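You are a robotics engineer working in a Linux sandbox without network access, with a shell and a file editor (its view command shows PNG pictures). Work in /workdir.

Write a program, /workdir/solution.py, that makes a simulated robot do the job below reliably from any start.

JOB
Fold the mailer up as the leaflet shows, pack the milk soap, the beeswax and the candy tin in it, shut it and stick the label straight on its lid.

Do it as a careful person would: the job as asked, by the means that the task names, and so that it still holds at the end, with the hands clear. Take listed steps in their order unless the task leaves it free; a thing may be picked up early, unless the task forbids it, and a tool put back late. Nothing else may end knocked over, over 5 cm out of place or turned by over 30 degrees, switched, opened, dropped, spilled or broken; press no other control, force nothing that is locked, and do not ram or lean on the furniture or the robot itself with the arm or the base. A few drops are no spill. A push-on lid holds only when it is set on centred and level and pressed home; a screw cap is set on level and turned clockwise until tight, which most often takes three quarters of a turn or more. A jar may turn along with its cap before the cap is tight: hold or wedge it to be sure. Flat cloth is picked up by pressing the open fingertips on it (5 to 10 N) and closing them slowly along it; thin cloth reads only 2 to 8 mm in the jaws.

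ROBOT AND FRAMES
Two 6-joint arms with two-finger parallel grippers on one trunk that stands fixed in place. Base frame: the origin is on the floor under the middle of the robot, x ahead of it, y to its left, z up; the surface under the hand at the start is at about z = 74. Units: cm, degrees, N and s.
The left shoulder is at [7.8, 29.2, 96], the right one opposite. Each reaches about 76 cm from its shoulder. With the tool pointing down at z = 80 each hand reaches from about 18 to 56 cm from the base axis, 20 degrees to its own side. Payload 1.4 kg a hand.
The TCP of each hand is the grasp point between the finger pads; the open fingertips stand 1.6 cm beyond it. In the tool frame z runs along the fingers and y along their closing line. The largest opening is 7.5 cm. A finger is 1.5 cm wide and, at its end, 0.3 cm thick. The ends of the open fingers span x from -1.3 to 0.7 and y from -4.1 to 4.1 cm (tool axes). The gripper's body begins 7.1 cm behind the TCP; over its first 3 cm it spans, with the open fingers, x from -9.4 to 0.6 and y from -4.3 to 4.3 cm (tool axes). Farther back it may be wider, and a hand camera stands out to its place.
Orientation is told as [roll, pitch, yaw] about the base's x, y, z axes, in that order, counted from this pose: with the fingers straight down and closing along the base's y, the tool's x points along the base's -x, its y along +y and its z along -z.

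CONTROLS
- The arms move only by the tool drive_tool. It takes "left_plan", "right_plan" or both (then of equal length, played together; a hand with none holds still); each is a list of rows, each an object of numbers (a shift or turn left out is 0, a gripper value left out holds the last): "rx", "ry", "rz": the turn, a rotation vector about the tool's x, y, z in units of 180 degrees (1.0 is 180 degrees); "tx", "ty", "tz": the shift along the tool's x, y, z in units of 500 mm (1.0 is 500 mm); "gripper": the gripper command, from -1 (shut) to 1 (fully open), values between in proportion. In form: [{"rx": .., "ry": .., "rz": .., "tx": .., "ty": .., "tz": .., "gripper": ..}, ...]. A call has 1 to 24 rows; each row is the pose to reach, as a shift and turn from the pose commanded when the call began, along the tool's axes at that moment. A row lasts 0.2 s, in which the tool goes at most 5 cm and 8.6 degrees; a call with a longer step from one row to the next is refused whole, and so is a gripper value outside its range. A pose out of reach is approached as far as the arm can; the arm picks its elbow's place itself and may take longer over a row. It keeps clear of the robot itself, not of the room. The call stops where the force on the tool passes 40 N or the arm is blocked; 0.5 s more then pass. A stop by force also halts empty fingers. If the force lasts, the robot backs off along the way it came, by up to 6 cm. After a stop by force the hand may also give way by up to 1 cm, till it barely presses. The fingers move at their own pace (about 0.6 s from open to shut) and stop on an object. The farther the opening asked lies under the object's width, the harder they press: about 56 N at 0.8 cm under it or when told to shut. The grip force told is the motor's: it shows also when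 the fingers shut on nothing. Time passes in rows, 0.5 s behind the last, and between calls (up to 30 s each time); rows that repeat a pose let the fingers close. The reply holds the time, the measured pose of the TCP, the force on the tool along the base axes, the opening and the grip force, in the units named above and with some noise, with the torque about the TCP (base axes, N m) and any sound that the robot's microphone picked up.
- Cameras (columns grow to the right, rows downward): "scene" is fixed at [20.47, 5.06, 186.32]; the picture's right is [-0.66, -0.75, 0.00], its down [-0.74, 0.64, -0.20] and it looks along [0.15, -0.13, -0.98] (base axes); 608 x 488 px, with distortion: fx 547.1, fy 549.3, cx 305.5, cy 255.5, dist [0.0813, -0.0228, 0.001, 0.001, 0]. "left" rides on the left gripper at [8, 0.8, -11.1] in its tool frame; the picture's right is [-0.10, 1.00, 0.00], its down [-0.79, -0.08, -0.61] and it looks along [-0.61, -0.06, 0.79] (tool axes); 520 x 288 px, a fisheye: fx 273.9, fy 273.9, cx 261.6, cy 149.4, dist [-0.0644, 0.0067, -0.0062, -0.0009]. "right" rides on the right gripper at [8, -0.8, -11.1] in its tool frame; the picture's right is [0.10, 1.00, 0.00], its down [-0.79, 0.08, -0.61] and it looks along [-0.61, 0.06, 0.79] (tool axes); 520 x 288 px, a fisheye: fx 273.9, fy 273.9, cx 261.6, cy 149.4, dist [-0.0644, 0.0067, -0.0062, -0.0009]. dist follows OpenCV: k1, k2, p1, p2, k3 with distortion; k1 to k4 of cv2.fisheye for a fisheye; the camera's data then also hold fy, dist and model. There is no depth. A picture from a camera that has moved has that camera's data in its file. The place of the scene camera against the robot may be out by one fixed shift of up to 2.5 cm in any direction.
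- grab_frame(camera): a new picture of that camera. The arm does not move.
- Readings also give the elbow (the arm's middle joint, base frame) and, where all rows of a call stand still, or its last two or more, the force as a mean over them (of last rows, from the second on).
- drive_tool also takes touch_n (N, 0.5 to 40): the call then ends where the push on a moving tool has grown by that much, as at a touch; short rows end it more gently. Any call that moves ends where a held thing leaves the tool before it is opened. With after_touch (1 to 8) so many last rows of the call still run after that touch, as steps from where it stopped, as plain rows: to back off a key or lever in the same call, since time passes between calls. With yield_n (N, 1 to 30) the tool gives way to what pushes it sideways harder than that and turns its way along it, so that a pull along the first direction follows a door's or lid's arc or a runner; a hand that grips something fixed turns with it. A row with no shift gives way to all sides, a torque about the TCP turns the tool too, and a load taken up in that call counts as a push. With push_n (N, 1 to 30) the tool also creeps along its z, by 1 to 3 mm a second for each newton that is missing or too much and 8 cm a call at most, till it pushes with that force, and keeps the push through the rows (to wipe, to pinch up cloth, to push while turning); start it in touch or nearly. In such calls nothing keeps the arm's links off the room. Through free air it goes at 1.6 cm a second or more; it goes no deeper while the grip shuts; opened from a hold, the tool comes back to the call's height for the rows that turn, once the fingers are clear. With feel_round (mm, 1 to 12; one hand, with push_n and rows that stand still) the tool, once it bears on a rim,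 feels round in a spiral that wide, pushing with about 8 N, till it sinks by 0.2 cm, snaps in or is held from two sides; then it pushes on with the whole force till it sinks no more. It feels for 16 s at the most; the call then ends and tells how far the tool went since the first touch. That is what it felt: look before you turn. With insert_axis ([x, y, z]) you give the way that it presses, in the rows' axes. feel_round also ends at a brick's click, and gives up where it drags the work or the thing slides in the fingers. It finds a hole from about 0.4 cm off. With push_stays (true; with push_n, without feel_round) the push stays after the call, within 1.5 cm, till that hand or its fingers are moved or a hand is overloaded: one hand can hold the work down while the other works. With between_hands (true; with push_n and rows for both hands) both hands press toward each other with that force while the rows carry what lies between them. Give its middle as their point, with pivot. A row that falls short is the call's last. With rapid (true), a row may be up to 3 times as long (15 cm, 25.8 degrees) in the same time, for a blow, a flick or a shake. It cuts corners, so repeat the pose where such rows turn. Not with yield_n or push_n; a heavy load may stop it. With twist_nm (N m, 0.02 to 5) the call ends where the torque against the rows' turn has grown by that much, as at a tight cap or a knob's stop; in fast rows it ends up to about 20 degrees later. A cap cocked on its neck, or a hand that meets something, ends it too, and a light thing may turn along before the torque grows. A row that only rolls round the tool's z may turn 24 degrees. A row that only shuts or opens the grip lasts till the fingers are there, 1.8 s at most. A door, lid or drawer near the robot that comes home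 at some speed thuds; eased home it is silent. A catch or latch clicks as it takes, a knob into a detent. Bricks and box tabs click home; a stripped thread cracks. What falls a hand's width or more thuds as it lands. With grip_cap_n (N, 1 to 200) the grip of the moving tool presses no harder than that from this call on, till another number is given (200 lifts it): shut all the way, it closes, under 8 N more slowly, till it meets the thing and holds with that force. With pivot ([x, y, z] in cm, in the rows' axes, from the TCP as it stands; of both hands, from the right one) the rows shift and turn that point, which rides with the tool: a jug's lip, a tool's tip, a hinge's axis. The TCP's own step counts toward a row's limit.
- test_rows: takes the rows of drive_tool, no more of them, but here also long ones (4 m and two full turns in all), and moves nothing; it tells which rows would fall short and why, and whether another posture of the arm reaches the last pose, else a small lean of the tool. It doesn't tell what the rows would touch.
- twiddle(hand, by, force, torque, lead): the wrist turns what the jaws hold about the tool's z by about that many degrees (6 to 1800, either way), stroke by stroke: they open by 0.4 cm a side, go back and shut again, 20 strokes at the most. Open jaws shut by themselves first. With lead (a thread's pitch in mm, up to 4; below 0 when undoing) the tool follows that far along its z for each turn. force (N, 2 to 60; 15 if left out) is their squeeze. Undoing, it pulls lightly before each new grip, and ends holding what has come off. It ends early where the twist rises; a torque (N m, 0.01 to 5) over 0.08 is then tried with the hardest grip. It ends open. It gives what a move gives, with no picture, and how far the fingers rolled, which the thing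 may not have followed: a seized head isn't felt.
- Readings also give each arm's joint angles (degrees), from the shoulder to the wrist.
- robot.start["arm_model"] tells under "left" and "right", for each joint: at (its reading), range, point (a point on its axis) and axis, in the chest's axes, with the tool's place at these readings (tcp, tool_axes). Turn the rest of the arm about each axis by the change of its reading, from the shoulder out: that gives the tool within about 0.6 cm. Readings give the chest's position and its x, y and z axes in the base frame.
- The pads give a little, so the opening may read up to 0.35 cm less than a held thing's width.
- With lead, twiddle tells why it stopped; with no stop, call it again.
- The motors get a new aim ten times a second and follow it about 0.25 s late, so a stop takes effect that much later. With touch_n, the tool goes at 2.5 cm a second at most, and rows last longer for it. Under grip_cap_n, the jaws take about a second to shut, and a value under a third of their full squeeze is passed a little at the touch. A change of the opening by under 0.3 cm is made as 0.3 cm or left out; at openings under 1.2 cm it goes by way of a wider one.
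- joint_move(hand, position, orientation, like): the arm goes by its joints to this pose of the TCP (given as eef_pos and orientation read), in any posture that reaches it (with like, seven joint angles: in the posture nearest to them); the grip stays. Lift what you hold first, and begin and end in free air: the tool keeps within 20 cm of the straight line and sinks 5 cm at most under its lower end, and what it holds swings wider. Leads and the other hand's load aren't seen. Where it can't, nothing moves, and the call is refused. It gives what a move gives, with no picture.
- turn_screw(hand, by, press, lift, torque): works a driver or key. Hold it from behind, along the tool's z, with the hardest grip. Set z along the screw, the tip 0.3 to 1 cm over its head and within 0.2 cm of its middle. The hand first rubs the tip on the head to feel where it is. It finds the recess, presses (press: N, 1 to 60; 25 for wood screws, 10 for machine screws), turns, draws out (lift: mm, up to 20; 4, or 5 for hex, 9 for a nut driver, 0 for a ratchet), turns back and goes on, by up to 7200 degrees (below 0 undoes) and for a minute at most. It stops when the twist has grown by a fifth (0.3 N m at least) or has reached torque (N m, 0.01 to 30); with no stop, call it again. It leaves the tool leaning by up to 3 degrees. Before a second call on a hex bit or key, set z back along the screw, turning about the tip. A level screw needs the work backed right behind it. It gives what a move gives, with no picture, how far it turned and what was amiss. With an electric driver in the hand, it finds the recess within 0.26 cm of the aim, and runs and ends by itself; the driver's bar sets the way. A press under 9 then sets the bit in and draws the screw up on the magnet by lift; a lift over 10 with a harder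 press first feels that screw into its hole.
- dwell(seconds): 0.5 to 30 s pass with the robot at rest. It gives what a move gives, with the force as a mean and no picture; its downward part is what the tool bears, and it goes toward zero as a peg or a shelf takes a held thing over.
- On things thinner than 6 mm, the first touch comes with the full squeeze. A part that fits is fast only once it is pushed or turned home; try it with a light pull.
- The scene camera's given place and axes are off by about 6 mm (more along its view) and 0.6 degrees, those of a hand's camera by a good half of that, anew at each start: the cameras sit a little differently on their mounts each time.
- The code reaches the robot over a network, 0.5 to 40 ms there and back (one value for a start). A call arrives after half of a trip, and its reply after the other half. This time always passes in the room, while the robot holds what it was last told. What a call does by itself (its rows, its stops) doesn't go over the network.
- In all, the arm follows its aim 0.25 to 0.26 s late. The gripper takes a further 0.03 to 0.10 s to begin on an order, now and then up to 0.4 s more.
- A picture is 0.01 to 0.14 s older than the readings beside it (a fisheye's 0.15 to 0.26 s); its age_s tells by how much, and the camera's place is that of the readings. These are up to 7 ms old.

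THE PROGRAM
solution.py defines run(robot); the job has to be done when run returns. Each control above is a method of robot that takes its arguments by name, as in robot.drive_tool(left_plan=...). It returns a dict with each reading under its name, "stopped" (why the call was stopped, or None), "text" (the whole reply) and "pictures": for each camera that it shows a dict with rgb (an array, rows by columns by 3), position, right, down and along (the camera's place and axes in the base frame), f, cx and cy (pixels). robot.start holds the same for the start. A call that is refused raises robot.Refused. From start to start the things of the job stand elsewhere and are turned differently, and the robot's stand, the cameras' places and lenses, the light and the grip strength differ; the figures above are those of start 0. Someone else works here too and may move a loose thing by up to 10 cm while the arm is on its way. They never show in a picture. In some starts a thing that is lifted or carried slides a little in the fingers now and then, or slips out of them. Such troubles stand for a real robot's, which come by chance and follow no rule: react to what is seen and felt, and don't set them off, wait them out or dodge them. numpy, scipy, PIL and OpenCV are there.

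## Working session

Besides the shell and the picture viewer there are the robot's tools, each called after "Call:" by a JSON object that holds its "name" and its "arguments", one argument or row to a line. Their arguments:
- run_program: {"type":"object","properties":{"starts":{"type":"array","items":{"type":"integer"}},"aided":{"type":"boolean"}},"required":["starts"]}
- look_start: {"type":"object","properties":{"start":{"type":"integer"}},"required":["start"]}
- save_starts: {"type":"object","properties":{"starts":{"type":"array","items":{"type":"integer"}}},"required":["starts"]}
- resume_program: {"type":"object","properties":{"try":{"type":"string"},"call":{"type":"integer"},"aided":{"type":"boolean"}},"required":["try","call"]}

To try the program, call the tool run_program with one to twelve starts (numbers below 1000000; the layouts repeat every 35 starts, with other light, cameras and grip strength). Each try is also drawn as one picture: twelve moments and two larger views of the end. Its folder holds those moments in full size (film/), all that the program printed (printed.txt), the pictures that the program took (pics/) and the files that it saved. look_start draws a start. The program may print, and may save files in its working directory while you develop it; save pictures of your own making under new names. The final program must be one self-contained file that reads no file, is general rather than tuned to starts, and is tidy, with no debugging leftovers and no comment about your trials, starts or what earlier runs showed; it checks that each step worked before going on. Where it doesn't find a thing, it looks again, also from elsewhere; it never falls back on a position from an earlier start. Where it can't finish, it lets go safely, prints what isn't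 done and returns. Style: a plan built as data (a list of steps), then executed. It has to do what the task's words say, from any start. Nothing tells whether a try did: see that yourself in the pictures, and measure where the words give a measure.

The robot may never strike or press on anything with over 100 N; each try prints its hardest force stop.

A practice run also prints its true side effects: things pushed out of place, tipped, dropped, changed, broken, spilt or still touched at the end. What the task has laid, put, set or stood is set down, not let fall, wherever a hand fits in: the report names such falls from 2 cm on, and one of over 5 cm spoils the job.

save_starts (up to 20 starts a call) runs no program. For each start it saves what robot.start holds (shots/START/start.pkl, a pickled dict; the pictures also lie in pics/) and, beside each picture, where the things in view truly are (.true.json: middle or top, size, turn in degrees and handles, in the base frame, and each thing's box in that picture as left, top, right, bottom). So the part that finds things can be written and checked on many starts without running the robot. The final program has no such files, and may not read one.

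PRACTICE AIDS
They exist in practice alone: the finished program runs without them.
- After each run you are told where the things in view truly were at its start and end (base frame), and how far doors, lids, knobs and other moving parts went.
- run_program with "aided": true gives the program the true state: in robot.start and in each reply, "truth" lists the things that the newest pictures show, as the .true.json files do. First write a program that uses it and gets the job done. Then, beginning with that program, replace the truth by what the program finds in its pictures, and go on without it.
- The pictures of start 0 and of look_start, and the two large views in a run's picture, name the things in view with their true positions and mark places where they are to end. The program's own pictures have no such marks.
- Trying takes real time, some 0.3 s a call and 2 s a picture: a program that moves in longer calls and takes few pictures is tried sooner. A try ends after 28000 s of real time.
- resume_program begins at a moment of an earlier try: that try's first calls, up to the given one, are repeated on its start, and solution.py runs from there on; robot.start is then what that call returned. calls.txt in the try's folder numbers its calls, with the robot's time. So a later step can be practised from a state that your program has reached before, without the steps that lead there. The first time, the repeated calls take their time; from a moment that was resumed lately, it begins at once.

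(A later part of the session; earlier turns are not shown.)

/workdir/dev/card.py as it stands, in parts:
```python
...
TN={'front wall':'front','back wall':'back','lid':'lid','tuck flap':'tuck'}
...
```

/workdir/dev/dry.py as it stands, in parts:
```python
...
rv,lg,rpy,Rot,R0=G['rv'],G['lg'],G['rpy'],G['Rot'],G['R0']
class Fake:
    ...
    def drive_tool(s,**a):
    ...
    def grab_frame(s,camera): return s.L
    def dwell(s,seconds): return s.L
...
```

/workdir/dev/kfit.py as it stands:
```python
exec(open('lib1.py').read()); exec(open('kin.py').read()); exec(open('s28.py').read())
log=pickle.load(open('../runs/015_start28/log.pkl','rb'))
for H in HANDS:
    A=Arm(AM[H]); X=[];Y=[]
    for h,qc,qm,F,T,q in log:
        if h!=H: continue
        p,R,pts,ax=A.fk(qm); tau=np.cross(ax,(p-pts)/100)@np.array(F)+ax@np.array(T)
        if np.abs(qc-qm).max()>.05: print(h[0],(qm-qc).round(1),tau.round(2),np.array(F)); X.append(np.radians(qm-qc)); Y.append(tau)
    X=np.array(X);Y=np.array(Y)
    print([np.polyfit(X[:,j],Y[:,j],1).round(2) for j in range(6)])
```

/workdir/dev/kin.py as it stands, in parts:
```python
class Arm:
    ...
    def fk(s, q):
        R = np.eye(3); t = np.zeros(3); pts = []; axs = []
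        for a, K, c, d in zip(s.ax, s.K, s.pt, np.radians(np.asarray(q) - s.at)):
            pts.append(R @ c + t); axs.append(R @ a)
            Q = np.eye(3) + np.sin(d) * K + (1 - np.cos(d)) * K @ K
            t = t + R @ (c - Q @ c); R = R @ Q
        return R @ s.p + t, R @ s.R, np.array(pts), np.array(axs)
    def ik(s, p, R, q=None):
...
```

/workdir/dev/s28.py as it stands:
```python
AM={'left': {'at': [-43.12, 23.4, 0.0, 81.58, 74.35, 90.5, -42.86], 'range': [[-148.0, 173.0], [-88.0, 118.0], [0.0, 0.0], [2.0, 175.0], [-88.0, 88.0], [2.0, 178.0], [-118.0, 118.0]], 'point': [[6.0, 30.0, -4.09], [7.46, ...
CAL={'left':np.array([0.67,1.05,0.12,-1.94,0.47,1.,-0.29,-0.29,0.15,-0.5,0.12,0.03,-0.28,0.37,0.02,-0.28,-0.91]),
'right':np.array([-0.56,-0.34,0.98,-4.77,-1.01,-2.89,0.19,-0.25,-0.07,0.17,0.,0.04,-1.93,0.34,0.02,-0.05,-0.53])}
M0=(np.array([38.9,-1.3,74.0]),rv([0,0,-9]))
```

```bash
cd /workdir/dev; sed -i 's/014_/015_/' kfit.py; python3 kfit.py
```

```text
l [-0.2 -0.4 -0.  -0.2  0.4  0.3] [ 0.02 -0.18 -0.11  0.04 -0.05  0.  ] [-0.1  0.   0.8]
l [-0.3 -0.9  0.2  0.   0.4  0.2] [ 0.41 -0.26 -0.12  0.08 -0.26  0.03] [-0.2 -1.5  1.3]
l [-0.4 -3.4 -0.3  3.2  0.2  0.3] [-0.47 -3.7  -0.89  0.99 -0.31  0.11] [-3.3  2.9 17.6]
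l [-1.  -5.3 -1.3  7.4 -0.9  0.8] [-1.5  -6.63 -1.9   1.52 -0.19  0.17] [-4.4  7.2 30.3]
l [-1.1 -5.2 -1.3  9.6 -0.9  1.1] [-1.35 -6.92 -1.72  1.99 -0.38  0.27] [-5.   6.7 31.7]
l [-0.6 -4.8 -1.7  7.4 -3.6  1.8] [-1.08 -6.83 -2.72  1.13 -0.88  0.19] [-2.2  4.6 29.4]
l [-1.7 -5.3 -2.1  6.2 -2.1  0.5] [-2.09 -7.17 -2.84  1.   -0.18  0.12] [-2.8  8.9 31.6]
l [-2.1 -5.5 -1.4  8.1  1.   0.9] [-2.37 -7.37 -2.05  1.73  0.34  0.19] [-4.8 10.7 34. ]
l [-0.9 -5.2 -1.4  7.3 -0.8  2.2] [-1.55 -6.74 -1.78  1.67 -0.29  0.27] [-4.9  7.2 31.2]
l [-0.   0.3  0.3  0.1 -0.1  0.4] [ 0.07  0.38  0.11 -0.15  0.07 -0.05] [ 0.3 -0.3 -2. ]
l [-0.1 -0.3  0.2  0.  -0.  -0.2] [-0.15 -0.08  0.03  0.1   0.08 -0.05] [-0.1  0.7  0.5]
l [ 0.3 -0.6  0.1 -0.1 -0.   0.3] [ 0.15 -0.3  -0.21  0.03 -0.12  0.04] [ 0.  -0.6  1.2]
l [ 0.1 -0.8 -0.3  0.5 -0.1  0.1] [-0.17 -1.06 -0.5   0.14  0.08 -0.02] [0.  0.6 4.2]
l [ 0.  -1.9 -0.3  1.6 -0.   0.2] [ 0.14 -1.86 -0.41  0.63 -0.11 -0.02] [-1.7  0.1  8.6]
l [ 0.3 -1.8  0.   3.5  0.   0.5] [ 0.1  -1.75 -0.    0.93 -0.08  0.  ] [-2.6  0.4  8.8]
l [ 0.7 -1.6 -0.8  2.  -2.1  1.1] [ 0.64 -2.63 -1.67  0.08 -0.51  0.14] [ 0.4 -2.6  9.7]
l [-0.5 -1.5 -1.4  0.5 -0.7 -0.4] [-0.27 -3.19 -2.4  -0.27  0.09 -0.04] [ 2.3  0.4 10.9]
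l [-0.8 -2.1 -0.1  1.7  1.6 -1. ] [-0.79 -1.77 -0.1   0.82  0.5  -0.18] [-1.5  3.6  8.8]
l [ 0.4 -1.8 -0.6  1.8  0.6  0.4] [ 0.03 -1.78 -0.55  0.53 -0.03 -0.01] [-1.   0.2  8. ]
l [ 0.2  0.5  0.5 -0.3  0.5  0.4] [-0.01  0.09 -0.09 -0.15  0.05 -0.  ] [ 0.4 -0.1 -0.8]
l [ 0.   0.3 -0.2  0.3  0.2  0.5] [-0.13 -0.08 -0.34 -0.19  0.1  -0.04] [ 1.2  0.1 -0.1]
l [ 0.2 -0.7 -0.2  0.4  0.3  0.6] [ 0.04 -0.29 -0.01  0.05  0.08  0.01] [-0.8  0.   1.9]
l [ 0.3 -1.5 -0.1  1.   0.8  0.4] [ 0.44 -2.06  0.17  0.07  0.31  0.02] [-5.4  0.1 12.3]
l [ 0.8 -3.5  0.1  2.5  1.7  0.3] [ 1.55 -4.29  0.82  0.33  0.43  0.04] [-13.6  -1.3  26.8]
l [ 2.5 -3.1  0.6  0.   1.3  1.2] [ 2.66 -4.74  1.59  0.41  0.05  0.19] [-19.2  -4.5  31.2]
l [ 0.3 -1.7 -0.2 -1.8  2.6 -0.6] [ 0.32 -2.82 -0.25 -0.35  0.71 -0.1 ] [-5.1  0.5 15.4]
l [ 0.6 -2.1  0.8  0.1  5.1 -0.5] [ 0.31 -3.31  1.11  0.41  1.18 -0.03] [-9.9  2.3 21.5]
l [ 1.9 -2.4  0.4  0.4  4.   0.7] [ 1.76 -4.01  1.03  0.34  0.45  0.07] [-14.1  -2.2  25.6]
l [ 0.3  0.8  0.4 -0.   0.2  0.5] [ 0.    0.28  0.2   0.06 -0.09  0.03] [ 0.   0.  -1.3]
[array([63.53, -0.08]), array([74.85, -0.03]), array([81.04, -0.05]), array([11.19,  0.06]), array([11.92, -0.03]), array([ 8.2 , -0.02])]
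r [-0.3 -0.3 -0.1  0.2  0.5  0.3] [-0.06  0.06  0.05  0.03  0.05  0.02] [ 0.  -0.2 -0.1]
r [-0.1 -0.7  0.5 -0.3  0.6  0.2] [ 0.03 -0.36 -0.22  0.03 -0.07  0.01] [0.1 0.1 1.4]
r [-0.2 -3.2 -0.5  3.3  0.1  0.2] [-0.19 -3.44 -0.92  0.84 -0.29  0.04] [-3.  -1.  14.7]
r [-0.8 -5.4 -1.3  7.1 -0.8  0.8] [-1.43 -6.6  -1.37  1.91 -0.12  0.14] [-7.3 -5.5 29. ]
r [-1.  -5.3 -1.4  9.4 -1.   1.1] [-1.13 -6.82 -1.4   2.25 -0.41  0.32] [-6.8 -4.1 29.7]
r [-2.3 -5.2 -2.2  8.8  0.4  0.8] [-2.82 -7.79 -2.55  1.65  0.53  0.19] [ -6.  -10.   32.2]
r [-0.9 -5.4 -2.2  5.6 -1.   1.9] [-1.75 -7.44 -2.89  1.12 -0.15  0.16] [-4.3 -6.2 30.4]
r [-0.4 -5.1 -1.3  6.2 -3.6  2.2] [-0.77 -6.64 -1.57  1.84 -0.81  0.24] [-6.1 -2.8 28.8]
r [-1.9 -5.  -1.9  7.8 -2.4  0.8] [-2.01 -7.39 -2.35  1.57 -0.18  0.15] [-5.8 -7.2 30.5]
r [-0.1  0.8  0.4 -0.4 -0.5  0.2] [ 0.01  0.1  -0.06 -0.09 -0.03  0.  ] [ 0.4  0.1 -0.6]
r [-0.3  0.3  0.5 -0.5 -0.5 -0.5] [ 0.07  0.11  0.02 -0.09 -0.05 -0.  ] [ 0.2  0.2 -0.7]
r [-0.1 -0.7  0.2 -0.2 -0.5 -0.3] [ 0.04 -0.22 -0.21 -0.06 -0.05  0.  ] [0.2 0.1 0.7]
r [-0.2 -1.4 -0.1  1.  -0.5 -0.3] [-0.06 -1.66 -0.45  0.25  0.01  0.  ] [-1.8 -0.2  7.6]
r [-0.  -2.7 -0.3  2.5 -0.4 -0.2] [-0.02 -3.42 -1.    0.5   0.02 -0.01] [-3.4 -0.1 15.6]
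r [ 0.1 -3.1  0.   4.7 -0.3  0.1] [ 0.29 -3.43  0.15  1.38 -0.15 -0.  ] [-6.9  0.9 18. ]
r [-0.9 -2.3 -1.3  4.3  1.3 -1.7] [-0.78 -4.01 -1.19  0.64  0.55 -0.23] [-3.6 -3.  18.1]
r [ 0.2 -2.  -1.1  0.8  1.  -0.1] [ 0.06 -3.35 -1.19  0.22  0.05 -0.  ] [-2.9  0.2 14.8]
r [ 0.6 -2.7 -0.2  1.8 -2.1  0.9] [ 0.8  -3.45 -0.44  0.8  -0.53  0.13] [-5.4  2.8 16.9]
r [-0.1 -2.8 -0.2  2.3 -0.6 -0.6] [-0.07 -2.97  0.08  1.02  0.06 -0.08] [-6.  -0.5 15.6]
r [-0.1  0.8  0.5 -0.4 -0.5 -0.2] [-0.01  0.44  0.42  0.12 -0.03  0.01] [-0.4  0.  -1.4]
r [-0.2  0.6 -0.4 -0.3 -0.1  0.3] [ 0.09 -0.15 -0.67 -0.43 -0.05 -0.05] [ 1.9  0.4 -0.5]
r [ 0.3 -0.7  0.2  0.4 -0.1  0.3] [-0.01 -0.31 -0.2  -0.06  0.09 -0.04] [ 0.  -0.1  1.3]
r [ 0.3 -1.8  0.1  1.4  0.4  0.2] [ 0.77 -2.15  0.22  0.32  0.26  0.04] [-5.5  2.5 12.2]
r [ 1.4 -3.2 -0.   3.   2.1  0.4] [ 1.71 -4.93  0.69  0.7   0.64  0.07] [-13.1   5.1  27.9]
r [ 0.5 -2.7  0.6  1.9  3.9 -0.6] [ 0.6  -3.4   1.43  0.98  0.97  0.06] [-11.3   1.2  21.4]
r [ 1.1 -1.6 -0.3 -1.1  3.2  0. ] [ 1.38 -3.1  -0.04 -0.02  0.26  0.07] [-7.2  4.6 16.2]
r [ 2.5 -3.4  1.   0.1  0.5  1. ] [ 3.44 -4.94  2.    1.09 -0.12  0.35] [-19.1  11.8  31.3]
r [ 0.6 -3.5  1.2  0.6  0.6 -0.9] [ 1.47 -3.95  1.87  1.08  0.6   0.11] [-14.8   4.2  25.5]
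r [-0.   0.7  0.5 -1.1 -0.1 -0.4] [ 0.32  0.18 -0.11 -0.12 -0.25  0.03] [ 0.4  1.2 -1.4]
[array([74.29,  0.1 ]), array([72.77, -0.21]), array([67.74, -0.03]), array([11.86,  0.18]), array([11.6 ,  0.03]), array([6.54, 0.04])]
```

```bash
cd /workdir/dev
cat > lib2.py <<'E'
import time, json, pickle
import numpy as np, cv2
from scipy.spatial.transform import Rotation as Rot
np.set_printoptions(precision=2, suppress=True, linewidth=200)
R0 = np.diag([-1.0, 1.0, -1.0])
HANDS=('left','right')
def rpy(r, p, y):
    return Rot.from_euler('xyz', [r, p, y], degrees=True).as_matrix() @ R0
def unit(v):
    v = np.asarray(v, float); return v / np.linalg.norm(v)
def frame(z, x):
    z = unit(z); x = np.asarray(x, float); x = unit(x - z * (x @ z))
    return np.stack([x, np.cross(z, x), z], 1)
def rv(w): return Rot.from_rotvec(np.radians(np.asarray(w,float))).as_matrix()
def lg(R): return np.degrees(Rot.from_matrix(R).as_rotvec())
def aim(az, tilt, cam):
    a=np.radians(az); return rv(tilt*np.array([np.sin(a),-np.cos(a),0]))@rv([0,0,cam-180])@R0
TIP=np.array([0,0,1.6]); KJ=np.array([80,80,80,10,10,10.]); FR=np.array([.3,.6,.35,.3,.4,.35]); Z3=np.zeros(3)
class Bot:
    def __init__(s, robot, cal, M):
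        s.r = robot; s.last = robot.start; s.cmd = {}; s.cal=cal; s.M=M; s.aimed={}; s.lag={}; s.qd={}
        s.arm={h:Arm(AM[h]) for h in HANDS}; s.ang={}; s.err=[]
        for h in HANDS: s.reset(h)
    def reset(s,h):
        s.cmd[h]=s.read(h); s.aimed[h]=(*s.wpose(h),Z3); s.lag[h]=np.zeros(6); s.qd[h]=s.q(h)
    def read(s, h):
        return np.array(s.last[h + '_eef_pos'], float), rpy(*s.last[h + '_orientation'])
    def q(s,h): return s.arm[h].ik(*s.read(h),np.array(s.last[h+'_joint angles'])[s.arm[h].idx])[0]
    def wpose(s,h):
        A=s.arm[h]; x=s.cal[h]; p,R,pts,_=A.fk(s.q(h)+x[:6])
        W=rv([x[15],x[16],0]); p=W@(p-pts[0])+pts[0]+x[12:15]; R=W@R
        return p+R@TIP,R
    def pose(s,h):
        p,R=s.wpose(h); c,Q=s.M; return Q.T@(p-c),Q.T@R
    def joints(s,h,p,R,q):
        A=s.arm[h]; x=s.cal[h]; p=p-R@TIP
        W=rv([x[15],x[16],0]); p=W.T@(p-x[12:15]-A.pt[0])+A.pt[0]; R=W.T@R
        lim=A.lim.copy(); A.lim=lim+x[:6,None]; q2,e=A.ik(p,R,q+x[:6]); A.lim=lim
        if e>0.3: print('UNREACHABLE',h,e,q2)
        return q2-x[:6]
    def go(s, step=4.0, turn=6.5, hold=0, g=None, opts={}, least=1, **goal):
        c,Q=s.M; goal={h:(w if isinstance(w,list) else [w]) for h,w in goal.items()}
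        paths={h:[] for h in goal}; cur={h:s.aimed[h] for h in goal}
        for k in range(len(next(iter(goal.values())))):
            W={h:(Q@np.array(w[k][0],float)+c,Q@w[k][1] if w[k][1] is not None else cur[h][1],Q@np.array(w[k][2],float) if len(w[k])>2 else Z3) for h,w in goal.items()}
            n=max(int(np.ceil(max(least,np.linalg.norm(p-cur[h][0])/step,np.linalg.norm(lg(cur[h][1].T@R))/turn,np.linalg.norm(F-cur[h][2])/4))) for h,(p,R,F) in W.items())
            for h,(p,R,F) in W.items():
                p0,Ra,F0=cur[h]; w=lg(Ra.T@R)
                paths[h]+=[(p0+(p-p0)*i/n,Ra@rv(w*i/n),F0+(F-F0)*i/n) for i in range(1,n+1)]; cur[h]=(p,R,F)
        rp={}
        for h,P in paths.items():
            A=s.arm[h]; rp[h]=[]; q0=s.qd[h]; s.dq=None
            for p,R,F in P+[P[-1]]*hold:
                q=s.joints(h,p,R,q0); s.lag[h]=np.clip(s.lag[h]+3*(q-q0),-FR,FR); q0=q
                pp,RR,pts,ax=A.fk(q); tau=np.cross(ax,(pp+RR@TIP-pts)/100)@F
                rp[h].append(A.fk(q+s.lag[h]+np.degrees(tau/KJ))[:2])
            s.aimed[h]=P[-1]; s.qd[h]=q
        r=s.play(rp, g, opts)
        for h in paths: s.err.append((h,s.qd[h]-s.q(h),s.lag[h],np.linalg.norm(s.aimed[h][2])))
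        return r
    def rows(s, h, poses, g):
        p0, Ra = s.cmd[h]; out = []
        for p, R in poses:
            t = Ra.T @ (p - p0) / 50; w = lg(Ra.T @ R)/180
            row = dict(tx=t[0], ty=t[1], tz=t[2], rx=w[0], ry=w[1], rz=w[2])
            if g is not None: row['gripper'] = g
            out.append({k: float(v) for k, v in row.items()})
        return out
    def play(s, paths, g=None, opts={}):
        n = len(next(iter(paths.values())))
        for i in range(0, n, 24):
            a = {h + '_plan': s.rows(h, P[i:i + 24], g.get(h) if isinstance(g, dict) else g) for h, P in paths.items()}
            s.last = s.r.drive_tool(**a, **opts)
            for h, P in paths.items(): s.cmd[h] = P[i:i + 24][-1]
            extra=[l for l in s.last['text'].split('\n') if not l.startswith(('time','left_','right_','chest','left joints','right joints','stops so far'))]
            if extra: print('  >>',extra)
            if s.last['stopped'] or any('short' in l for l in extra):
                for h in paths: s.reset(h)
                break
        return s.last
    def grip(s,h,g,n=4,**o):
        return s.play({h:[s.cmd[h]]*n},g,o)
    def show(s, h, tag=''):
        L = s.last; p,R=s.wpose(h); c,Q=s.M
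        print(tag, h[0], 't', L['time'], 'tip', Q.T@(p-c),'err',Q.T@(p-s.aimed[h][0]), 'dR', (Q.T@lg(R@s.aimed[h][1].T)).round(1), 'F', (Q.T@L[h + '_contact_force']).round(1), 'w', L[h + '_grip_width'])
    def truth(s,r=None,pr=True):
        o=''
        for t in (r or s.last).get('truth',[]):
            if t['name']=='mailer': o='M %s %s t%s'%(t['centre'],t['yaw'],t['tilt']); s.m=t
            elif 'now' in t: s.ang[TN[t['name'][7:]]]=t['now']
        if pr: print('    T:',o,' '.join('%s %.0f'%(k,v) for k,v in sorted(s.ang.items()) if abs(v)>.6))
    def sync(s):
        s.truth(pr=False)
        if hasattr(s,'m'): s.M=(np.r_[s.m['centre'][:2],74.],rv([0,0,s.m['yaw']+90]))
    def look(s, *cs):
        for c in cs: r = s.r.grab_frame(camera=c)
        return r
    def park(s):
        c,Q=s.M; s.go(**{h:(Q.T@(np.array([27,sg*42,96])-c),Q.T@R0) for h,sg in (('left',1),('right',-1))})
E
cat > mk.sh <<'E'
cd /workdir/dev; cat lib2.py kin.py card.py s28.py $1.py > ../solution.py; shift; python3 dry.py 28 "$@"
E
cat > e8.py <<'E'
def run(robot):
    b=Bot(robot,CAL,M0); b.park(); b.look('scene')
    RL=aim(-90,38,90); RR=aim(0,8,-90); y=-6; yh=6.5
    b.go(left=([0,yh,12],RL),right=([-14,y-8,12],RR),g={'left':1,'right':0})
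    b.go(left=([0,yh,1],RL)); b.show('left'); b.go(step=.4,left=[([0,yh,.28],RL),([0,yh,.28],RL,[0,0,-22])]); b.show('left'); b.truth()
    def P(x,z,F=Z3,R=None):
        R=RR if R is None else R
        off=R@[0,1.9,0]; off*=np.sign(off[0]); return (np.array([x,y,z])+off,R,F)
    b.go(right=P(-13.1,3)); b.go(step=.6,right=P(-13.1,0)); b.show('right')
    b.go(step=0.5,right=[P(-12.1,0,[0,0,-1]),P(-12.1,0,[4,0,0])]); b.show('right'); b.truth()
    arc=lambda a,f=4:P(-5.65-6.45*np.cos(np.radians(a)),6.45*np.sin(np.radians(a))-max(0,a-20)*.03,[f,0,0])
    for a in (10,20,35):
        b.go(step=0.5,right=[arc(a-5),arc(a)]); b.show('right'); b.truth()
    for x,z in ((-9.5,3.5),(-8.5,3.5),(-7.3,3.5),(-5.8,3.5),(-4.5,4)):
        b.go(step=0.7,right=P(x,z),hold=2); b.show('right'); b.truth()
        b.go(step=1.5,right=P(x-2,z),hold=2); b.truth()
    b.last=robot.dwell(seconds=10); b.truth()
    b.look('right','scene')
E
sh mk.sh e8
```

```text
dry ok, unreachable rows 0 time 31.8 calls 20
```

Call:
{"name": "run_program", "arguments": {
  "starts": [28],
  "aided": true
}}

```text
start 28: the program ran to its end; ended at 43 s after 24 calls; force stops 0; side effects: order box is still touched; picture: runs/016_start28/film.png
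truly, at the start (base frame, cm): mailer middle [38.9, -1.3, 74.1], turned -99.0 degrees; milk soap middle [42.3, 24.6, 75.0], turned -20.0 degrees; mailer inside top [39.3, -1.3, 74.3], turned -99.0 degrees; beeswax middle [56.7, 21.8, 74.8], turned -180.0 degrees; candy tin middle [59.3, 37.0, 74.9], turned -98.0 degrees; label middle [55.8, -31.3, 81.5], turned -74.0 degrees; mailer right inner wall middle [35.9, -20.8, 74.1], turned to 0.0 degrees (shut 90.0, open 0.0); mailer right wall top middle [36.5, -17.3, 74.1], turned to 0.0 degrees (shut 90.0, open 0.0); mailer right outer wall middle [37.0, -13.7, 74.1], turned to -0.0 degrees (shut 90.0, open 0.0); label feeder middle [59.4, -30.2, 77.7], turned -74.0 degrees; mailer right front ear middle [28.5, -11.3, 74.1], turned to -0.0 degrees (shut 90.0, open 0.0); mailer right back ear middle [45.8, -14.0, 74.1], turned to 0.0 degrees (shut 90.0, open 0.0)
truly, at the end (base frame, cm): mailer middle [38.9, -1.3, 74.1], turned -99.0 degrees; milk soap middle [42.3, 24.6, 75.0], turned -20.0 degrees; mailer inside top [39.3, -1.3, 74.3], turned -99.0 degrees; beeswax middle [56.7, 21.8, 74.8], turned -180.0 degrees; candy tin middle [59.3, 37.0, 74.9], turned -98.0 degrees; label middle [55.8, -31.3, 81.5], turned -74.0 degrees; mailer left outer wall middle [40.8, 11.2, 74.1], turned to 0.0 degrees (shut 90.0, open 0.0); mailer left wall top middle [41.4, 14.7, 74.2], turned to -0.0 degrees (shut 90.0, open 0.0); mailer right front ear middle [28.5, -11.3, 74.2], turned to -0.0 degrees (shut 90.0, open 0.0); mailer front wall middle [30.1, 0.0, 74.2], turned to 0.5 degrees (shut 90.0, open 0.0); mailer left front ear middle [32.0, 11.4, 74.2], turned to -0.0 degrees (shut 90.0, open 0.0); mailer right outer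 wall middle [37.0, -13.7, 74.1], turned to -0.0 degrees (shut 90.0, open 0.0); mailer left back ear middle [49.3, 8.8, 74.1], turned to 0.0 degrees (shut 90.0, open 0.0); mailer left inner wall middle [41.9, 18.2, 74.2], turned to -0.0 degrees (shut 90.0, open 0.0); mailer back wall middle [47.7, -2.6, 74.1], turned to 0.0 degrees (shut 90.0, open 0.0); mailer right wall top middle [36.5, -17.3, 74.1], turned to 0.0 degrees (shut 90.0, open 0.0)
truly, parts that move: mailer right inner wall turns from 90 (shut) to 0 (open) degrees: 0 at the start, 0 to 0 on the way, 0 at the end; mailer right wall top turns from 90 (shut) to 0 (open) degrees: 0 at the start, 0 to 0 on the way, 0 at the end; mailer right outer wall turns from 90 (shut) to 0 (open) degrees: -0 at the start, -0 to -0 on the way, -0 at the end; mailer right front ear turns from 90 (shut) to 0 (open) degrees: -0 at the start, -0 to -0 on the way, -0 at the end; mailer right back ear turns from 90 (shut) to 0 (open) degrees: 0 at the start, 0 to 0 on the way, 0 at the end; mailer left inner wall turns from 90 (shut) to 0 (open) degrees: 0 at the start, 0 to 0 on the way, -0 at the end; mailer left front ear turns from 90 (shut) to 0 (open) degrees: -0 at the start, -0 to -0 on the way, -0 at the end; mailer left wall top turns from 90 (shut) to 0 (open) degrees: 0 at the start, 0 to 0 on the way, -0 at the end
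 l t 6.5 tip [-0.32  6.44  1.24] err [-0.32 -0.06  0.24] dR [ 0.1 -0.  -0.1] F [-0.1  0.4  1.7] w 7.5
 l t 8.6 tip [-0.66  6.79  0.17] err [-0.66  0.29 -0.11] dR [ 1.3  0.7 -0.2] F [-2.7  0.4 25.5] w 7.5
    T: M [38.9, -1.3, 74.1] -99.0 t0 
 r t 11.4 tip [-11.36  -5.99   0.2 ] err [-0.14  0.01 -0.06] dR [-0.1  0.   0. ] F [0.1 0.  1.2] w 3.81
 r t 12.7 tip [-10.02  -5.85   0.24] err [ 0.2   0.15 -0.02] dR [ 0.1 -0.2  0.1] F [-5.1 -1.4  0.7] w 3.84
    T: M [38.9, -1.3, 74.1] -99.0 t0 
 r t 14.1 tip [-8.7  -5.9   1.64] err [1.42 0.1  0.26] dR [ 0.1 -2.9 -0.3] F [-1.2  0.1 -1.6] w 3.81
    T: M [38.9, -1.3, 74.1] -99.0 t0 
 r t 15.4 tip [-7.94 -5.61  2.71] err [1.89 0.39 0.24] dR [ 0.6 -3.9 -0.1] F [ 0.3 -0.7 -1.6] w 3.81
    T: M [38.9, -1.3, 74.1] -99.0 t0 
 r t 16.5 tip [-7.37 -5.96  3.77] err [1.68 0.04 0.25] dR [ 0.2 -3.8 -0.3] F [-0.2 -1.7 -1.4] w 3.81
    T: M [38.9, -1.3, 74.1] -99.0 t0 
 r t 18.0 tip [-7.68 -6.13  3.74] err [-0.07 -0.13 -0.02] dR [-0.2  0.2 -0.1] F [-0.9 -0.9  0.8] w 3.81
    T: M [38.9, -1.3, 74.1] -99.0 t0 
    T: M [38.9, -1.3, 74.1] -99.0 t0 
 r t 21.3 tip [-6.65 -6.07  3.58] err [-0.03 -0.07 -0.18] dR [ 0.   0.2 -0.2] F [-0.5 -0.9  0. ] w 3.81
    T: M [38.9, -1.3, 74.1] -99.0 t0 
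    T: M [38.9, -1.3, 74.1] -99.0 t0 
 r t 24.5 tip [-5.43 -6.1   3.78] err [-0.02 -0.1   0.02] dR [-0.2  0.   0.2] F [-0.8 -1.1  0.5] w 3.81
    T: M [38.9, -1.3, 74.1] -99.0 t0 
    T: M [38.9, -1.3, 74.1] -99.0 t0 
 r t 27.8 tip [-4.1  -6.14  3.74] err [-0.18 -0.14 -0.03] dR [-0.2  0.2 -0. ] F [-2.5 -1.8  0.6] w 3.81
    T: M [38.9, -1.3, 74.1] -99.0 t0 
    T: M [38.9, -1.3, 74.1] -99.0 t0 
 r t 31.0 tip [-2.66 -6.09  4.05] err [-0.04 -0.09 -0.22] dR [-0.1  0.4  0.1] F [-1.9 -1.6  0.2] w 3.81
    T: M [38.9, -1.3, 74.1] -99.0 t0 
    T: M [38.9, -1.3, 74.1] -99.0 t0 
    T: M [38.9, -1.3, 74.1] -99.0 t0
```

```bash
cd /workdir/dev; cat > e10.py <<'E'
def run(robot):
    b=Bot(robot,CAL,M0); b.park(); b.look('scene')
    RL=aim(-90,38,90); RR=aim(0,8,-90); y=-6; yh=6.5
    b.go(left=([0,yh,12],RL),right=([-14,y-8,12],RR),g={'left':1,'right':1})
    b.go(left=([0,yh,1],RL)); b.go(step=.4,left=[([0,yh,.28],RL),([0,yh,.28],RL,[0,0,-25])]); b.truth()
    for tilt,f in ((3,5),(3,9),(8,9),(15,9),(3,13),(25,9)):
        b.sync(); print('--',tilt,f); RR=aim(0,tilt,-90)
        def P(x,z,F=Z3):
            off=RR@[0,3.75,0]; off*=np.sign(off[0]); return (np.array([x,y,z])+off,RR,F)
        b.go(right=P(-13.1,3)); b.go(step=.6,right=P(-13.1,0))
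        b.go(step=0.5,right=[P(-12.1,0,[0,0,-2]),P(-12.1,0,[f,0,-2])]); b.show('right')
        for z in (.3,.6,1.2):
            b.go(step=.15,right=P(-12.1,z,[f,0,0])); b.show('right'); b.truth()
            if z>.5 and b.ang['front']<2: break
        b.go(right=P(-13,3))
E
sh mk.sh e10
```

```text
call 4 gap 12.1 body 3.0 margin 48 table -0.1 [15, 2]
call 5 gap 2.6 body 4.0 margin 41 table -0.1 [11, 10]
call 6 gap 2.6 body 6.8 margin 46 table -0.1 [11, 10]
call 7 gap 2.1 body 7.3 margin 50 table -0.1 [11, 10]
call 8 gap 2.1 body 10.3 margin 53 table -0.1 [11, 10]
call 9 gap 2.2 body 10.4 margin 52 table -0.1 [11, 10]Traceback (most recent call last):
  File "/workdir/dev/dry.py", line 38, in <module>
    f=Fake(pickle.load(open(f'/workdir/shots/{sys.argv[1]}/start.pkl','rb'))); G['run'](f); print('dry ok, unreachable rows',seen[0],'time',f.L['time'],'calls',f.n)
                                                                               ~~~~~~~~^^^
  File "<string>", line 172, in run
KeyError: 'front'
```

Call:
{"name": "run_program", "arguments": {
  "starts": [28],
  "aided": true
}}

```text
start 28: the program ran to its end; ended at 59 s after 46 calls; force stops 0; side effects: order box is still touched; picture: runs/017_start28/film.png
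truly, at the start (base frame, cm): mailer middle [38.9, -1.3, 74.1], turned -99.0 degrees; milk soap middle [42.3, 24.6, 75.0], turned -20.0 degrees; mailer inside top [39.3, -1.3, 74.3], turned -99.0 degrees; beeswax middle [56.7, 21.8, 74.8], turned -180.0 degrees; candy tin middle [59.3, 37.0, 74.9], turned -98.0 degrees; label middle [55.8, -31.3, 81.5], turned -74.0 degrees; mailer right inner wall middle [35.9, -20.8, 74.1], turned to 0.0 degrees (shut 90.0, open 0.0); mailer right wall top middle [36.5, -17.3, 74.1], turned to 0.0 degrees (shut 90.0, open 0.0); mailer right outer wall middle [37.0, -13.7, 74.1], turned to -0.0 degrees (shut 90.0, open 0.0); label feeder middle [59.4, -30.2, 77.7], turned -74.0 degrees; mailer right front ear middle [28.5, -11.3, 74.1], turned to -0.0 degrees (shut 90.0, open 0.0); mailer right back ear middle [45.8, -14.0, 74.1], turned to 0.0 degrees (shut 90.0, open 0.0)
truly, at the end (base frame, cm): mailer middle [41.9, -0.9, 74.1], turned -84.0 degrees; milk soap middle [42.1, 25.3, 75.0], turned -15.0 degrees; mailer inside top [42.3, -0.9, 74.3], turned -84.0 degrees; beeswax middle [56.7, 21.8, 74.8], turned -180.0 degrees; candy tin middle [59.3, 37.0, 74.9], turned -98.0 degrees; label middle [55.8, -31.3, 81.5], turned -74.0 degrees; mailer left outer wall middle [40.6, 11.6, 74.2], turned to 0.0 degrees (shut 90.0, open 0.0); mailer right front ear middle [34.4, -13.2, 74.2], turned to 0.0 degrees (shut 90.0, open 0.0); mailer front wall middle [33.1, -1.8, 74.1], turned to 0.0 degrees (shut 90.0, open 0.0); mailer left wall top middle [40.3, 15.2, 74.2], turned to 0.0 degrees (shut 90.0, open 0.0); mailer left front ear middle [32.0, 9.6, 74.2], turned to 0.0 degrees (shut 90.0, open 0.0); mailer left back ear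 middle [49.5, 11.4, 74.2], turned to 0.0 degrees (shut 90.0, open 0.0); mailer back wall middle [50.8, 0.0, 74.2], turned to -0.0 degrees (shut 90.0, open 0.0); mailer left inner wall middle [39.9, 18.7, 74.2], turned to 0.0 degrees (shut 90.0, open 0.0); mailer right outer wall middle [43.2, -13.4, 74.2], turned to 0.0 degrees (shut 90.0, open 0.0); mailer right wall top middle [43.6, -17.0, 74.2], turned to -0.0 degrees (shut 90.0, open 0.0)
truly, parts that move: mailer right inner wall turns from 90 (shut) to 0 (open) degrees: 0 at the start, 0 to 0 on the way, 0 at the end; mailer right wall top turns from 90 (shut) to 0 (open) degrees: 0 at the start, 0 to 0 on the way, -0 at the end; mailer right outer wall turns from 90 (shut) to 0 (open) degrees: -0 at the start, -0 to -0 on the way, 0 at the end; mailer right front ear turns from 90 (shut) to 0 (open) degrees: -0 at the start, -0 to -0 on the way, 0 at the end; mailer right back ear turns from 90 (shut) to 0 (open) degrees: 0 at the start, 0 to 0 on the way, 0 at the end; mailer left inner wall turns from 90 (shut) to 0 (open) degrees: 0 at the start, 0 to 0 on the way, 0 at the end; mailer left front ear turns from 90 (shut) to 0 (open) degrees: -0 at the start, -0 to -0 on the way, 0 at the end; mailer left wall top turns from 90 (shut) to 0 (open) degrees: 0 at the start, 0 to 0 on the way, 0 at the end
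5
 r t 22.3 tip [-7.45 -6.15  0.28] err [ 0.9  -0.15 -0.21] dR [-0.1 -1.7  0.4] F [-4.6  1.5 -3.2] w 7.5
    T: M [39.4, -1.4, 74.1] -97.0 t0 front 1
 r t 23.5 tip [-7.4  -6.18  0.46] err [ 0.96 -0.18 -0.33] dR [-0.1 -1.7  0.5] F [-5.8  0.1 -1.7] w 7.5
    T: M [39.4, -1.4, 74.1] -97.0 t0 front 2
 r t 24.8 tip [-7.34 -6.19  0.95] err [ 1.01 -0.19 -0.45] dR [-0.2 -1.9  0.5] F [-6.5 -0.7 -2.5] w 7.5
    T: M [39.4, -1.4, 74.1] -96.0 t0 front 7
-- 8 9
 r t 29.7 tip [-7.97 -6.17  0.45] err [ 0.42 -0.17 -0.07] dR [-0.3 -0.8  0.5] F [-9.2 -3.6  2.6] w 7.5
 r t 30.8 tip [-7.88 -6.2   0.59] err [ 0.51 -0.2  -0.23] dR [-0.4 -0.8  0.3] F [-8.1 -2.2 -1.8] w 7.5
    T: M [39.7, -1.4, 74.1] -96.0 t0 front 1
 r t 31.7 tip [-7.87 -6.18  0.89] err [ 0.52 -0.18 -0.23] dR [-0.5 -0.8  0.3] F [-6.8 -0.1 -1.9] w 7.5
    T: M [39.7, -1.4, 74.1] -96.0 t0 front 4
 r t 33.0 tip [-7.78 -6.26  1.39] err [ 0.61 -0.26 -0.34] dR [-0.5 -0.9  0.2] F [-7.4 -1.2 -3.1] w 7.5
    T: M [39.7, -1.4, 74.1] -95.0 t0 front 8
-- 15 9
 r t 38.3 tip [-8.21 -5.84  0.88] err [ 0.27  0.16 -0.1 ] dR [ 0.5 -0.2  0.2] F [-9.6 -2.9  4.5] w 7.5
 r t 39.2 tip [-8.07 -5.94  1.12] err [ 0.41  0.06 -0.15] dR [ 0.2 -0.5  0.1] F [-7.2 -0.5 -2.9] w 7.5
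    T: M [39.9, -1.5, 74.1] -95.0 t0 front 1
 r t 40.2 tip [-8.03 -5.93  1.37] err [ 0.45  0.07 -0.2 ] dR [ 0.2 -0.5  0.1] F [-7.  -1.3 -1.8] w 7.5
    T: M [39.9, -1.5, 74.1] -95.0 t0 front 4
 r t 41.5 tip [-7.99 -5.95  1.95] err [ 0.49  0.05 -0.22] dR [ 0.2 -0.6  0.2] F [-6.5 -0.6 -2.3] w 7.5
    T: M [39.9, -1.5, 74.1] -95.0 t0 front 9
-- 3 13
 r t 46.8 tip [-6.82 -6.44  0.26] err [ 1.54 -0.44  0.06] dR [-0.7 -2.7  0.8] F [-11.5  -3.8   0.5] w 7.5
 r t 47.7 tip [-6.04 -6.75  0.62] err [ 2.32 -0.75  0.12] dR [-1.8 -4.4  0.6] F [-7.7 -2.2 -1.2] w 7.5
    T: M [41.3, -1.2, 74.2] -88.0 t0 front 2
 r t 48.8 tip [-5.54 -6.96  1.07] err [ 2.82 -0.96  0.27] dR [-2.2 -5.7  0.5] F [-5.9 -2.3 -2.5] w 7.5
    T: M [41.6, -1.1, 74.1] -86.0 t0 front 5
 r t 50.1 tip [-5.13 -7.06  1.53] err [ 3.23 -1.06  0.13] dR [-2.3 -6.4  0.5] F [-6.2 -2.6 -2.8] w 7.5
    T: M [41.9, -0.9, 74.1] -84.0 t0 front 8
-- 25 9
 r t 55.8 tip [-4.55 -4.51  3.9 ] err [4.15 1.49 2.31] dR [ 3.8 -9.  -0.9] F [0.4 0.8 0.2] w 7.5
 r t 56.7 tip [-3.74 -4.38  5.12] err [4.96 1.62 3.23] dR [  4.1 -11.2  -0.9] F [ 1.3  0.8 -0.5] w 7.5
    T: M [41.9, -0.9, 74.1] -84.0 t0 
 r t 58.0 tip [-3.75 -4.39  5.26] err [4.95 1.61 3.07] dR [  4.1 -11.3  -1. ] F [ 1.8  0.5 -2.2] w 7.5
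    T: M [41.9, -0.9, 74.1] -84.0 t0
```

```bash
cd /workdir/dev; head -12 ../runs/017_start28/printed.txt; sed -i 's/s.ang={}/s.ang={k:0 for k in PANELS}/' lib2.py
cat > e8.py <<'E'
def run(robot):
    b=Bot(robot,CAL,M0); b.park(); b.look('scene')
    RL=aim(-90,38,90); RR=aim(0,8,-90); y=-6; yh=6.5
    b.go(left=([0,yh,12],RL),right=([-14,y-8,12],RR),g={'left':1,'right':0})
    b.go(left=([0,yh,1],RL)); b.go(step=.4,left=[([0,yh,.28],RL),([0,yh,.28],RL,[0,0,-25])])
    def P(x,z,F=Z3,R=None):
        R=RR if R is None else R
        off=R@[0,1.9,0]; off*=np.sign(off[0]); return (np.array([x,y,z])+off,R,F)
    b.go(right=P(-13.1,3)); b.go(step=.6,right=P(-13.1,0))
    b.go(step=0.5,right=[P(-12.1,0,[0,0,-2]),P(-12.1,0,[7,0,-2])])
    def arc(a,f=4,R=None):
        c,s=np.cos(np.radians(a)),np.sin(np.radians(a)); return P(-5.65-6.45*c,6.45*s,[f*c,0,-f*s*.5])
    b.go(step=.2,right=arc(10,7)); b.show('right'); b.truth()
    for a,f in ((25,4),(40,2)):
        b.go(step=0.5,right=arc(a,f)); b.show('right'); b.truth()
    for x,z in ((-8.8,3.8),(-7.3,3.8),(-5.4,3.8)):
        b.go(step=0.7,right=P(x,z),hold=2); b.show('right'); b.truth()
        b.go(step=1.5,right=P(x-2,z),hold=2); b.truth()
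    b.go(left=([0,yh,1],RL)); b.go(left=([0,20,12],RL)); b.look('right')
    W=lambda a,r=4:(np.array([-5.65-r*np.cos(np.radians(a)),y,.14+r*np.sin(np.radians(a))]),rv([0,a-90,0])@aim(0,0,-90))
    for a in (90,105,120,140,160):
        now=b.ang['front'] or 70; print('-- fold',a)
        b.go(right=W(now),hold=2); b.grip('right',-1); b.show('right')
        b.go(right=[W(t) for t in np.linspace(now,a,8)[1:]],hold=2); b.show('right'); b.truth()
        b.go(right=[W(t) for t in np.linspace(a,max(a-40,80),5)[1:]] if a>125 else W(a)); b.truth()
        b.grip('right',1); b.truth()
    b.last=robot.dwell(seconds=20); b.truth()
    b.look('right','scene')
E
sh mk.sh e8
```

```text
    T: M [38.9, -1.3, 74.1] -99.0 t0 
-- 3 5
 r t 13.2 tip [-8.19 -5.82  0.06] err [ 0.17  0.18 -0.13] dR [ 0.4 -0.2  0.1] F [-5.8 -1.6  2.5] w 7.5
 r t 14.1 tip [-8.16 -5.77  0.13] err [ 0.19  0.23 -0.36] dR [ 0.5 -0.2  0.1] F [-4.2  0.3 -1.4] w 7.5
    T: M [38.9, -1.3, 74.1] -99.0 t0 
 r t 15.2 tip [-8.17 -5.79  0.5 ] err [ 0.19  0.21 -0.29] dR [ 0.6 -0.2  0.1] F [-3.2 -0.4 -2.7] w 7.5
    T: M [38.9, -1.3, 74.1] -99.0 t0 front 4
 r t 16.5 tip [-6.84 -5.9   1.32] err [ 1.51  0.1  -0.08] dR [ 0.6 -3.1 -0.2] F [ 0.2  0.5 -1.3] w 7.5
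    T: M [38.9, -1.3, 74.1] -99.0 t0 
-- 3 9
 r t 21.4 tip [-7.94 -5.85  0.08] err [ 0.41  0.15 -0.12] dR [ 0.4 -0.6  0.5] F [-8.3 -0.4  3.3] w 7.5
 r t 22.3 tip [-7.45 -6.15  0.28] err [ 0.9  -0.15 -0.21] dR [-0.1 -1.7  0.4] F [-4.6  1.5 -3.2] w 7.5
call 4 gap 12.5 body 4.6 margin 48 table -0.1 [15, 2]
call 5 gap 4.0 body 4.1 margin 41 table -0.1 [11, 10]
call 6 gap 4.1 body 5.5 margin 51 table -0.1 [11, 10]
call 7 gap 2.3 body 6.3 margin 55 table -0.1 [11, 10]
call 8 gap 2.3 body 9.5 margin 57 table -0.1 [11, 10]
call 9 gap 2.7 body 8.9 margin 52 table -0.1 [11, 10]
call 10 gap 3.2 body 8.9 margin 47 table -0.1 [11, 10]
call 11 gap 2.9 body 9.2 margin 46 table -0.1 [11, 10]
call 12 gap 3.2 body 7.8 margin 47 table -0.1 [11, 10]
call 13 gap 2.9 body 8.8 margin 45 table -0.1 [11, 10]
call 14 gap 3.1 body 9.3 margin 46 table -0.1 [11, 10]
call 15 gap 2.9 body 10.2 margin 44 table -0.1 [11, 10]
call 16 gap 3.1 body 11.1 margin 45 table -0.1 [11, 10]
call 31 UNREACHABLE right 0.814942260331306 [ 32.96  66.87  51.96  83.23  70.17 -52.23]
call 31 gap 9.7 body 8.9 margin 0 table 8.9 [15, 10]
call 32 gap 12.2 body 17.3 margin 0 table 8.9 [2, 11]
call 33 gap 12.2 body 15.3 margin 0 table 8.9 [2, 11]
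call 36 UNREACHABLE right 14.555160296924223 [ 30.49  74.06  36.02  83.23  65.46 -57.14]
call 36 STEP TOO LONG right
call 36 gap 9.7 body 9.2 margin 0 table 6.6 [15, 10]
call 37 UNREACHABLE right 8.445867670240393 [ 30.51  86.35  15.15  83.23  65.52 -57.67]
call 37 STEP TOO LONG right
call 37 STEP TOO LONG right
call 37 STEP TOO LONG right
call 37 gap 10.4 body 10.9 margin 0 table 6.6 [2, 10]
call 41 UNREACHABLE right 16.76254709731728 [ 28.46  79.31  30.61  79.28  61.46 -63.15]
call 41 STEP TOO LONG right
call 41 gap 9.7 body 9.5 margin 0 table 2.1 [15, 10]
call 42 UNREACHABLE right 19.00318548699551 [ 26.45  81.36  30.61  76.08  57.26 -70.82]
call 42 UNREACHABLE right 7.056407346076436 [ 31.69  76.16  34.79  83.23  67.76 -54.97]
call 42 STEP TOO LONG right
call 42 STEP TOO LONG right
call 42 STEP TOO LONG right
call 42 gap 11.9 body 11.4 margin 0 table 4.3 [2, 11]
call 43 gap 11.9 body 15.1 margin 0 table 9.5 [2, 11]
dry ok, unreachable rows 32 time 74.3 calls 43
```

Call:
{"name": "run_program", "arguments": {
  "starts": [28],
  "aided": true
}}

```text
start 28: the program crashed; ended at 61 s after 38 calls; force stops 0; side effects: none; picture: runs/018_start28/film.png
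truly, at the start (base frame, cm): mailer middle [38.9, -1.3, 74.1], turned -99.0 degrees; milk soap middle [42.3, 24.6, 75.0], turned -20.0 degrees; mailer inside top [39.3, -1.3, 74.3], turned -99.0 degrees; beeswax middle [56.7, 21.8, 74.8], turned -180.0 degrees; candy tin middle [59.3, 37.0, 74.9], turned -98.0 degrees; label middle [55.8, -31.3, 81.5], turned -74.0 degrees; mailer right inner wall middle [35.9, -20.8, 74.1], turned to 0.0 degrees (shut 90.0, open 0.0); mailer right wall top middle [36.5, -17.3, 74.1], turned to 0.0 degrees (shut 90.0, open 0.0); mailer right outer wall middle [37.0, -13.7, 74.1], turned to -0.0 degrees (shut 90.0, open 0.0); label feeder middle [59.4, -30.2, 77.7], turned -74.0 degrees; mailer right front ear middle [28.5, -11.3, 74.1], turned to -0.0 degrees (shut 90.0, open 0.0); mailer right back ear middle [45.8, -14.0, 74.1], turned to 0.0 degrees (shut 90.0, open 0.0)
truly, at the end (base frame, cm): mailer middle [39.1, -1.3, 74.1], turned -98.0 degrees; milk soap middle [42.3, 24.6, 75.0], turned -20.0 degrees; mailer inside top [39.5, -1.4, 74.3], turned -98.0 degrees; beeswax middle [56.7, 21.8, 74.8], turned -180.0 degrees; label middle [55.8, -31.3, 81.5], turned -74.0 degrees; mailer right front ear middle [28.9, -11.6, 74.2], turned to 0.0 degrees (shut 90.0, open 0.0); mailer front wall middle [30.3, -0.2, 74.2], turned to 0.0 degrees (shut 90.0, open 0.0); mailer right outer wall middle [37.4, -13.8, 74.1], turned to -0.0 degrees (shut 90.0, open 0.0); mailer left inner wall middle [41.8, 18.2, 74.2], turned to -0.0 degrees (shut 90.0, open 0.0); mailer right wall top middle [36.9, -17.4, 74.1], turned to 0.0 degrees (shut 90.0, open 0.0); mailer left wall top middle [41.3, 14.7, 74.2], turned to -0.0 degrees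 (shut 90.0, open 0.0); mailer left outer wall middle [40.8, 11.1, 74.2], turned to 0.0 degrees (shut 90.0, open 0.0); mailer right inner wall middle [36.5, -20.9, 74.1], turned to -0.0 degrees (shut 90.0, open 0.0); mailer left front ear middle [32.0, 11.2, 74.2], turned to 0.0 degrees (shut 90.0, open 0.0); mailer right back ear middle [46.3, -13.9, 74.2], turned to -0.0 degrees (shut 90.0, open 0.0); mailer left back ear middle [49.3, 8.9, 74.2], turned to 0.0 degrees (shut 90.0, open 0.0)
truly, parts that move: mailer right inner wall turns from 90 (shut) to 0 (open) degrees: 0 at the start, 0 to 0 on the way, -0 at the end; mailer right wall top turns from 90 (shut) to 0 (open) degrees: 0 at the start, 0 to 0 on the way, 0 at the end; mailer right outer wall turns from 90 (shut) to 0 (open) degrees: -0 at the start, -0 to -0 on the way, -0 at the end; mailer right front ear turns from 90 (shut) to 0 (open) degrees: -0 at the start, -0 to -0 on the way, 0 at the end; mailer right back ear turns from 90 (shut) to 0 (open) degrees: 0 at the start, 0 to 0 on the way, -0 at the end; mailer left inner wall turns from 90 (shut) to 0 (open) degrees: 0 at the start, 0 to 0 on the way, -0 at the end; mailer left front ear turns from 90 (shut) to 0 (open) degrees: -0 at the start, -0 to -0 on the way, 0 at the end; mailer left wall top turns from 90 (shut) to 0 (open) degrees: 0 at the start, 0 to 0 on the way, -0 at the end
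r [-0.15 -0.03 -0.12] dR [-0.1  0.  -0.1] F [ 0.9  0.2 -0.6] w 0.0
 r t 43.9 tip [-4.78 -6.16  3.92] err [-0.16 -0.16 -0.09] dR [-0.1  0.3  0.1] F [-1.2 -2.2  1.2] w 0.0
    T: M [39.1, -1.3, 74.1] -98.0 t0 
    T: M [39.1, -1.3, 74.1] -98.0 t0 
    T: M [39.1, -1.3, 74.1] -98.0 t0 
-- fold 120
 r t 50.4 tip [-7.2  -6.01  3.77] err [-0.18 -0.01 -0.13] dR [0.  0.1 0.2] F [ 0.8  0.3 -0.7] w 0.0
UNREACHABLE right 0.814942260331306 [ 32.96  66.87  51.96  83.23  70.17 -52.23]
UNREACHABLE right 0.8149422603313111 [ 32.96  66.87  51.96  83.23  70.17 -52.23]
UNREACHABLE right 0.8149422603313532 [ 32.96  66.87  51.96  83.23  70.17 -52.23]
 r t 54.1 tip [-3.06 -5.59  3.42] err [ 0.59  0.41 -0.18] dR [ 1.5 -1.7 -0.2] F [-1.5 -1.3  0.5] w 0.0
    T: M [39.1, -1.3, 74.1] -98.0 t0 
UNREACHABLE right 0.8149422603313072 [ 32.96  66.87  51.96  83.23  70.17 -52.23]
    T: M [39.1, -1.3, 74.1] -98.0 t0 
    T: M [39.1, -1.3, 74.1] -98.0 t0 
-- fold 140
 r t 61.2 tip [-7.11 -6.13  3.83] err [-0.09 -0.13 -0.07] dR [ 0.1 -0.2 -0. ] F [ 0.2  0.5 -0.4] w 0.0
UNREACHABLE right 0.8149422603313221 [ 32.96  66.87  51.96  83.23  70.17 -52.23]
UNREACHABLE right 7.056407346076469 [ 31.69  76.16  34.79  83.23  67.76 -54.97]
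UNREACHABLE right 14.555160296924223 [ 30.49  74.06  36.02  83.23  65.46 -57.14]
UNREACHABLE right 14.131959513770846 [ 29.51  74.44  37.77  83.23  63.59 -58.85]
UNREACHABLE right 14.661649011598803 [ 28.53  75.64  37.77  83.23  61.63 -60.91]
UNREACHABLE right 14.66164901159887 [ 28.53  75.64  37.77  83.23  61.63 -60.91]
UNREACHABLE right 14.661649011598838 [ 28.53  75.64  37.77  83.23  61.63 -60.91]
Traceback (most recent call last):
  File "solution.py", line 182, in run
    b.go(right=[W(t) for t in np.linspace(now,a,8)[1:]],hold=2); b.show('right'); b.truth()
    ~~~~^^^^^^^^^^^^^^^^^^^^^^^^^^^^^^^^^^^^^^^^^^^^^^^^^^^^^^^
  File "solution.py", line 58, in go
    r=s.play(rp, g, opts)
  File "solution.py", line 73, in play
    s.last = s.r.drive_tool(**a, **opts)
             ~~~~~~~~~~~~~~^^^^^^^^^^^^^
Refused: row 11 steps farther than a row can; nothing moved
```

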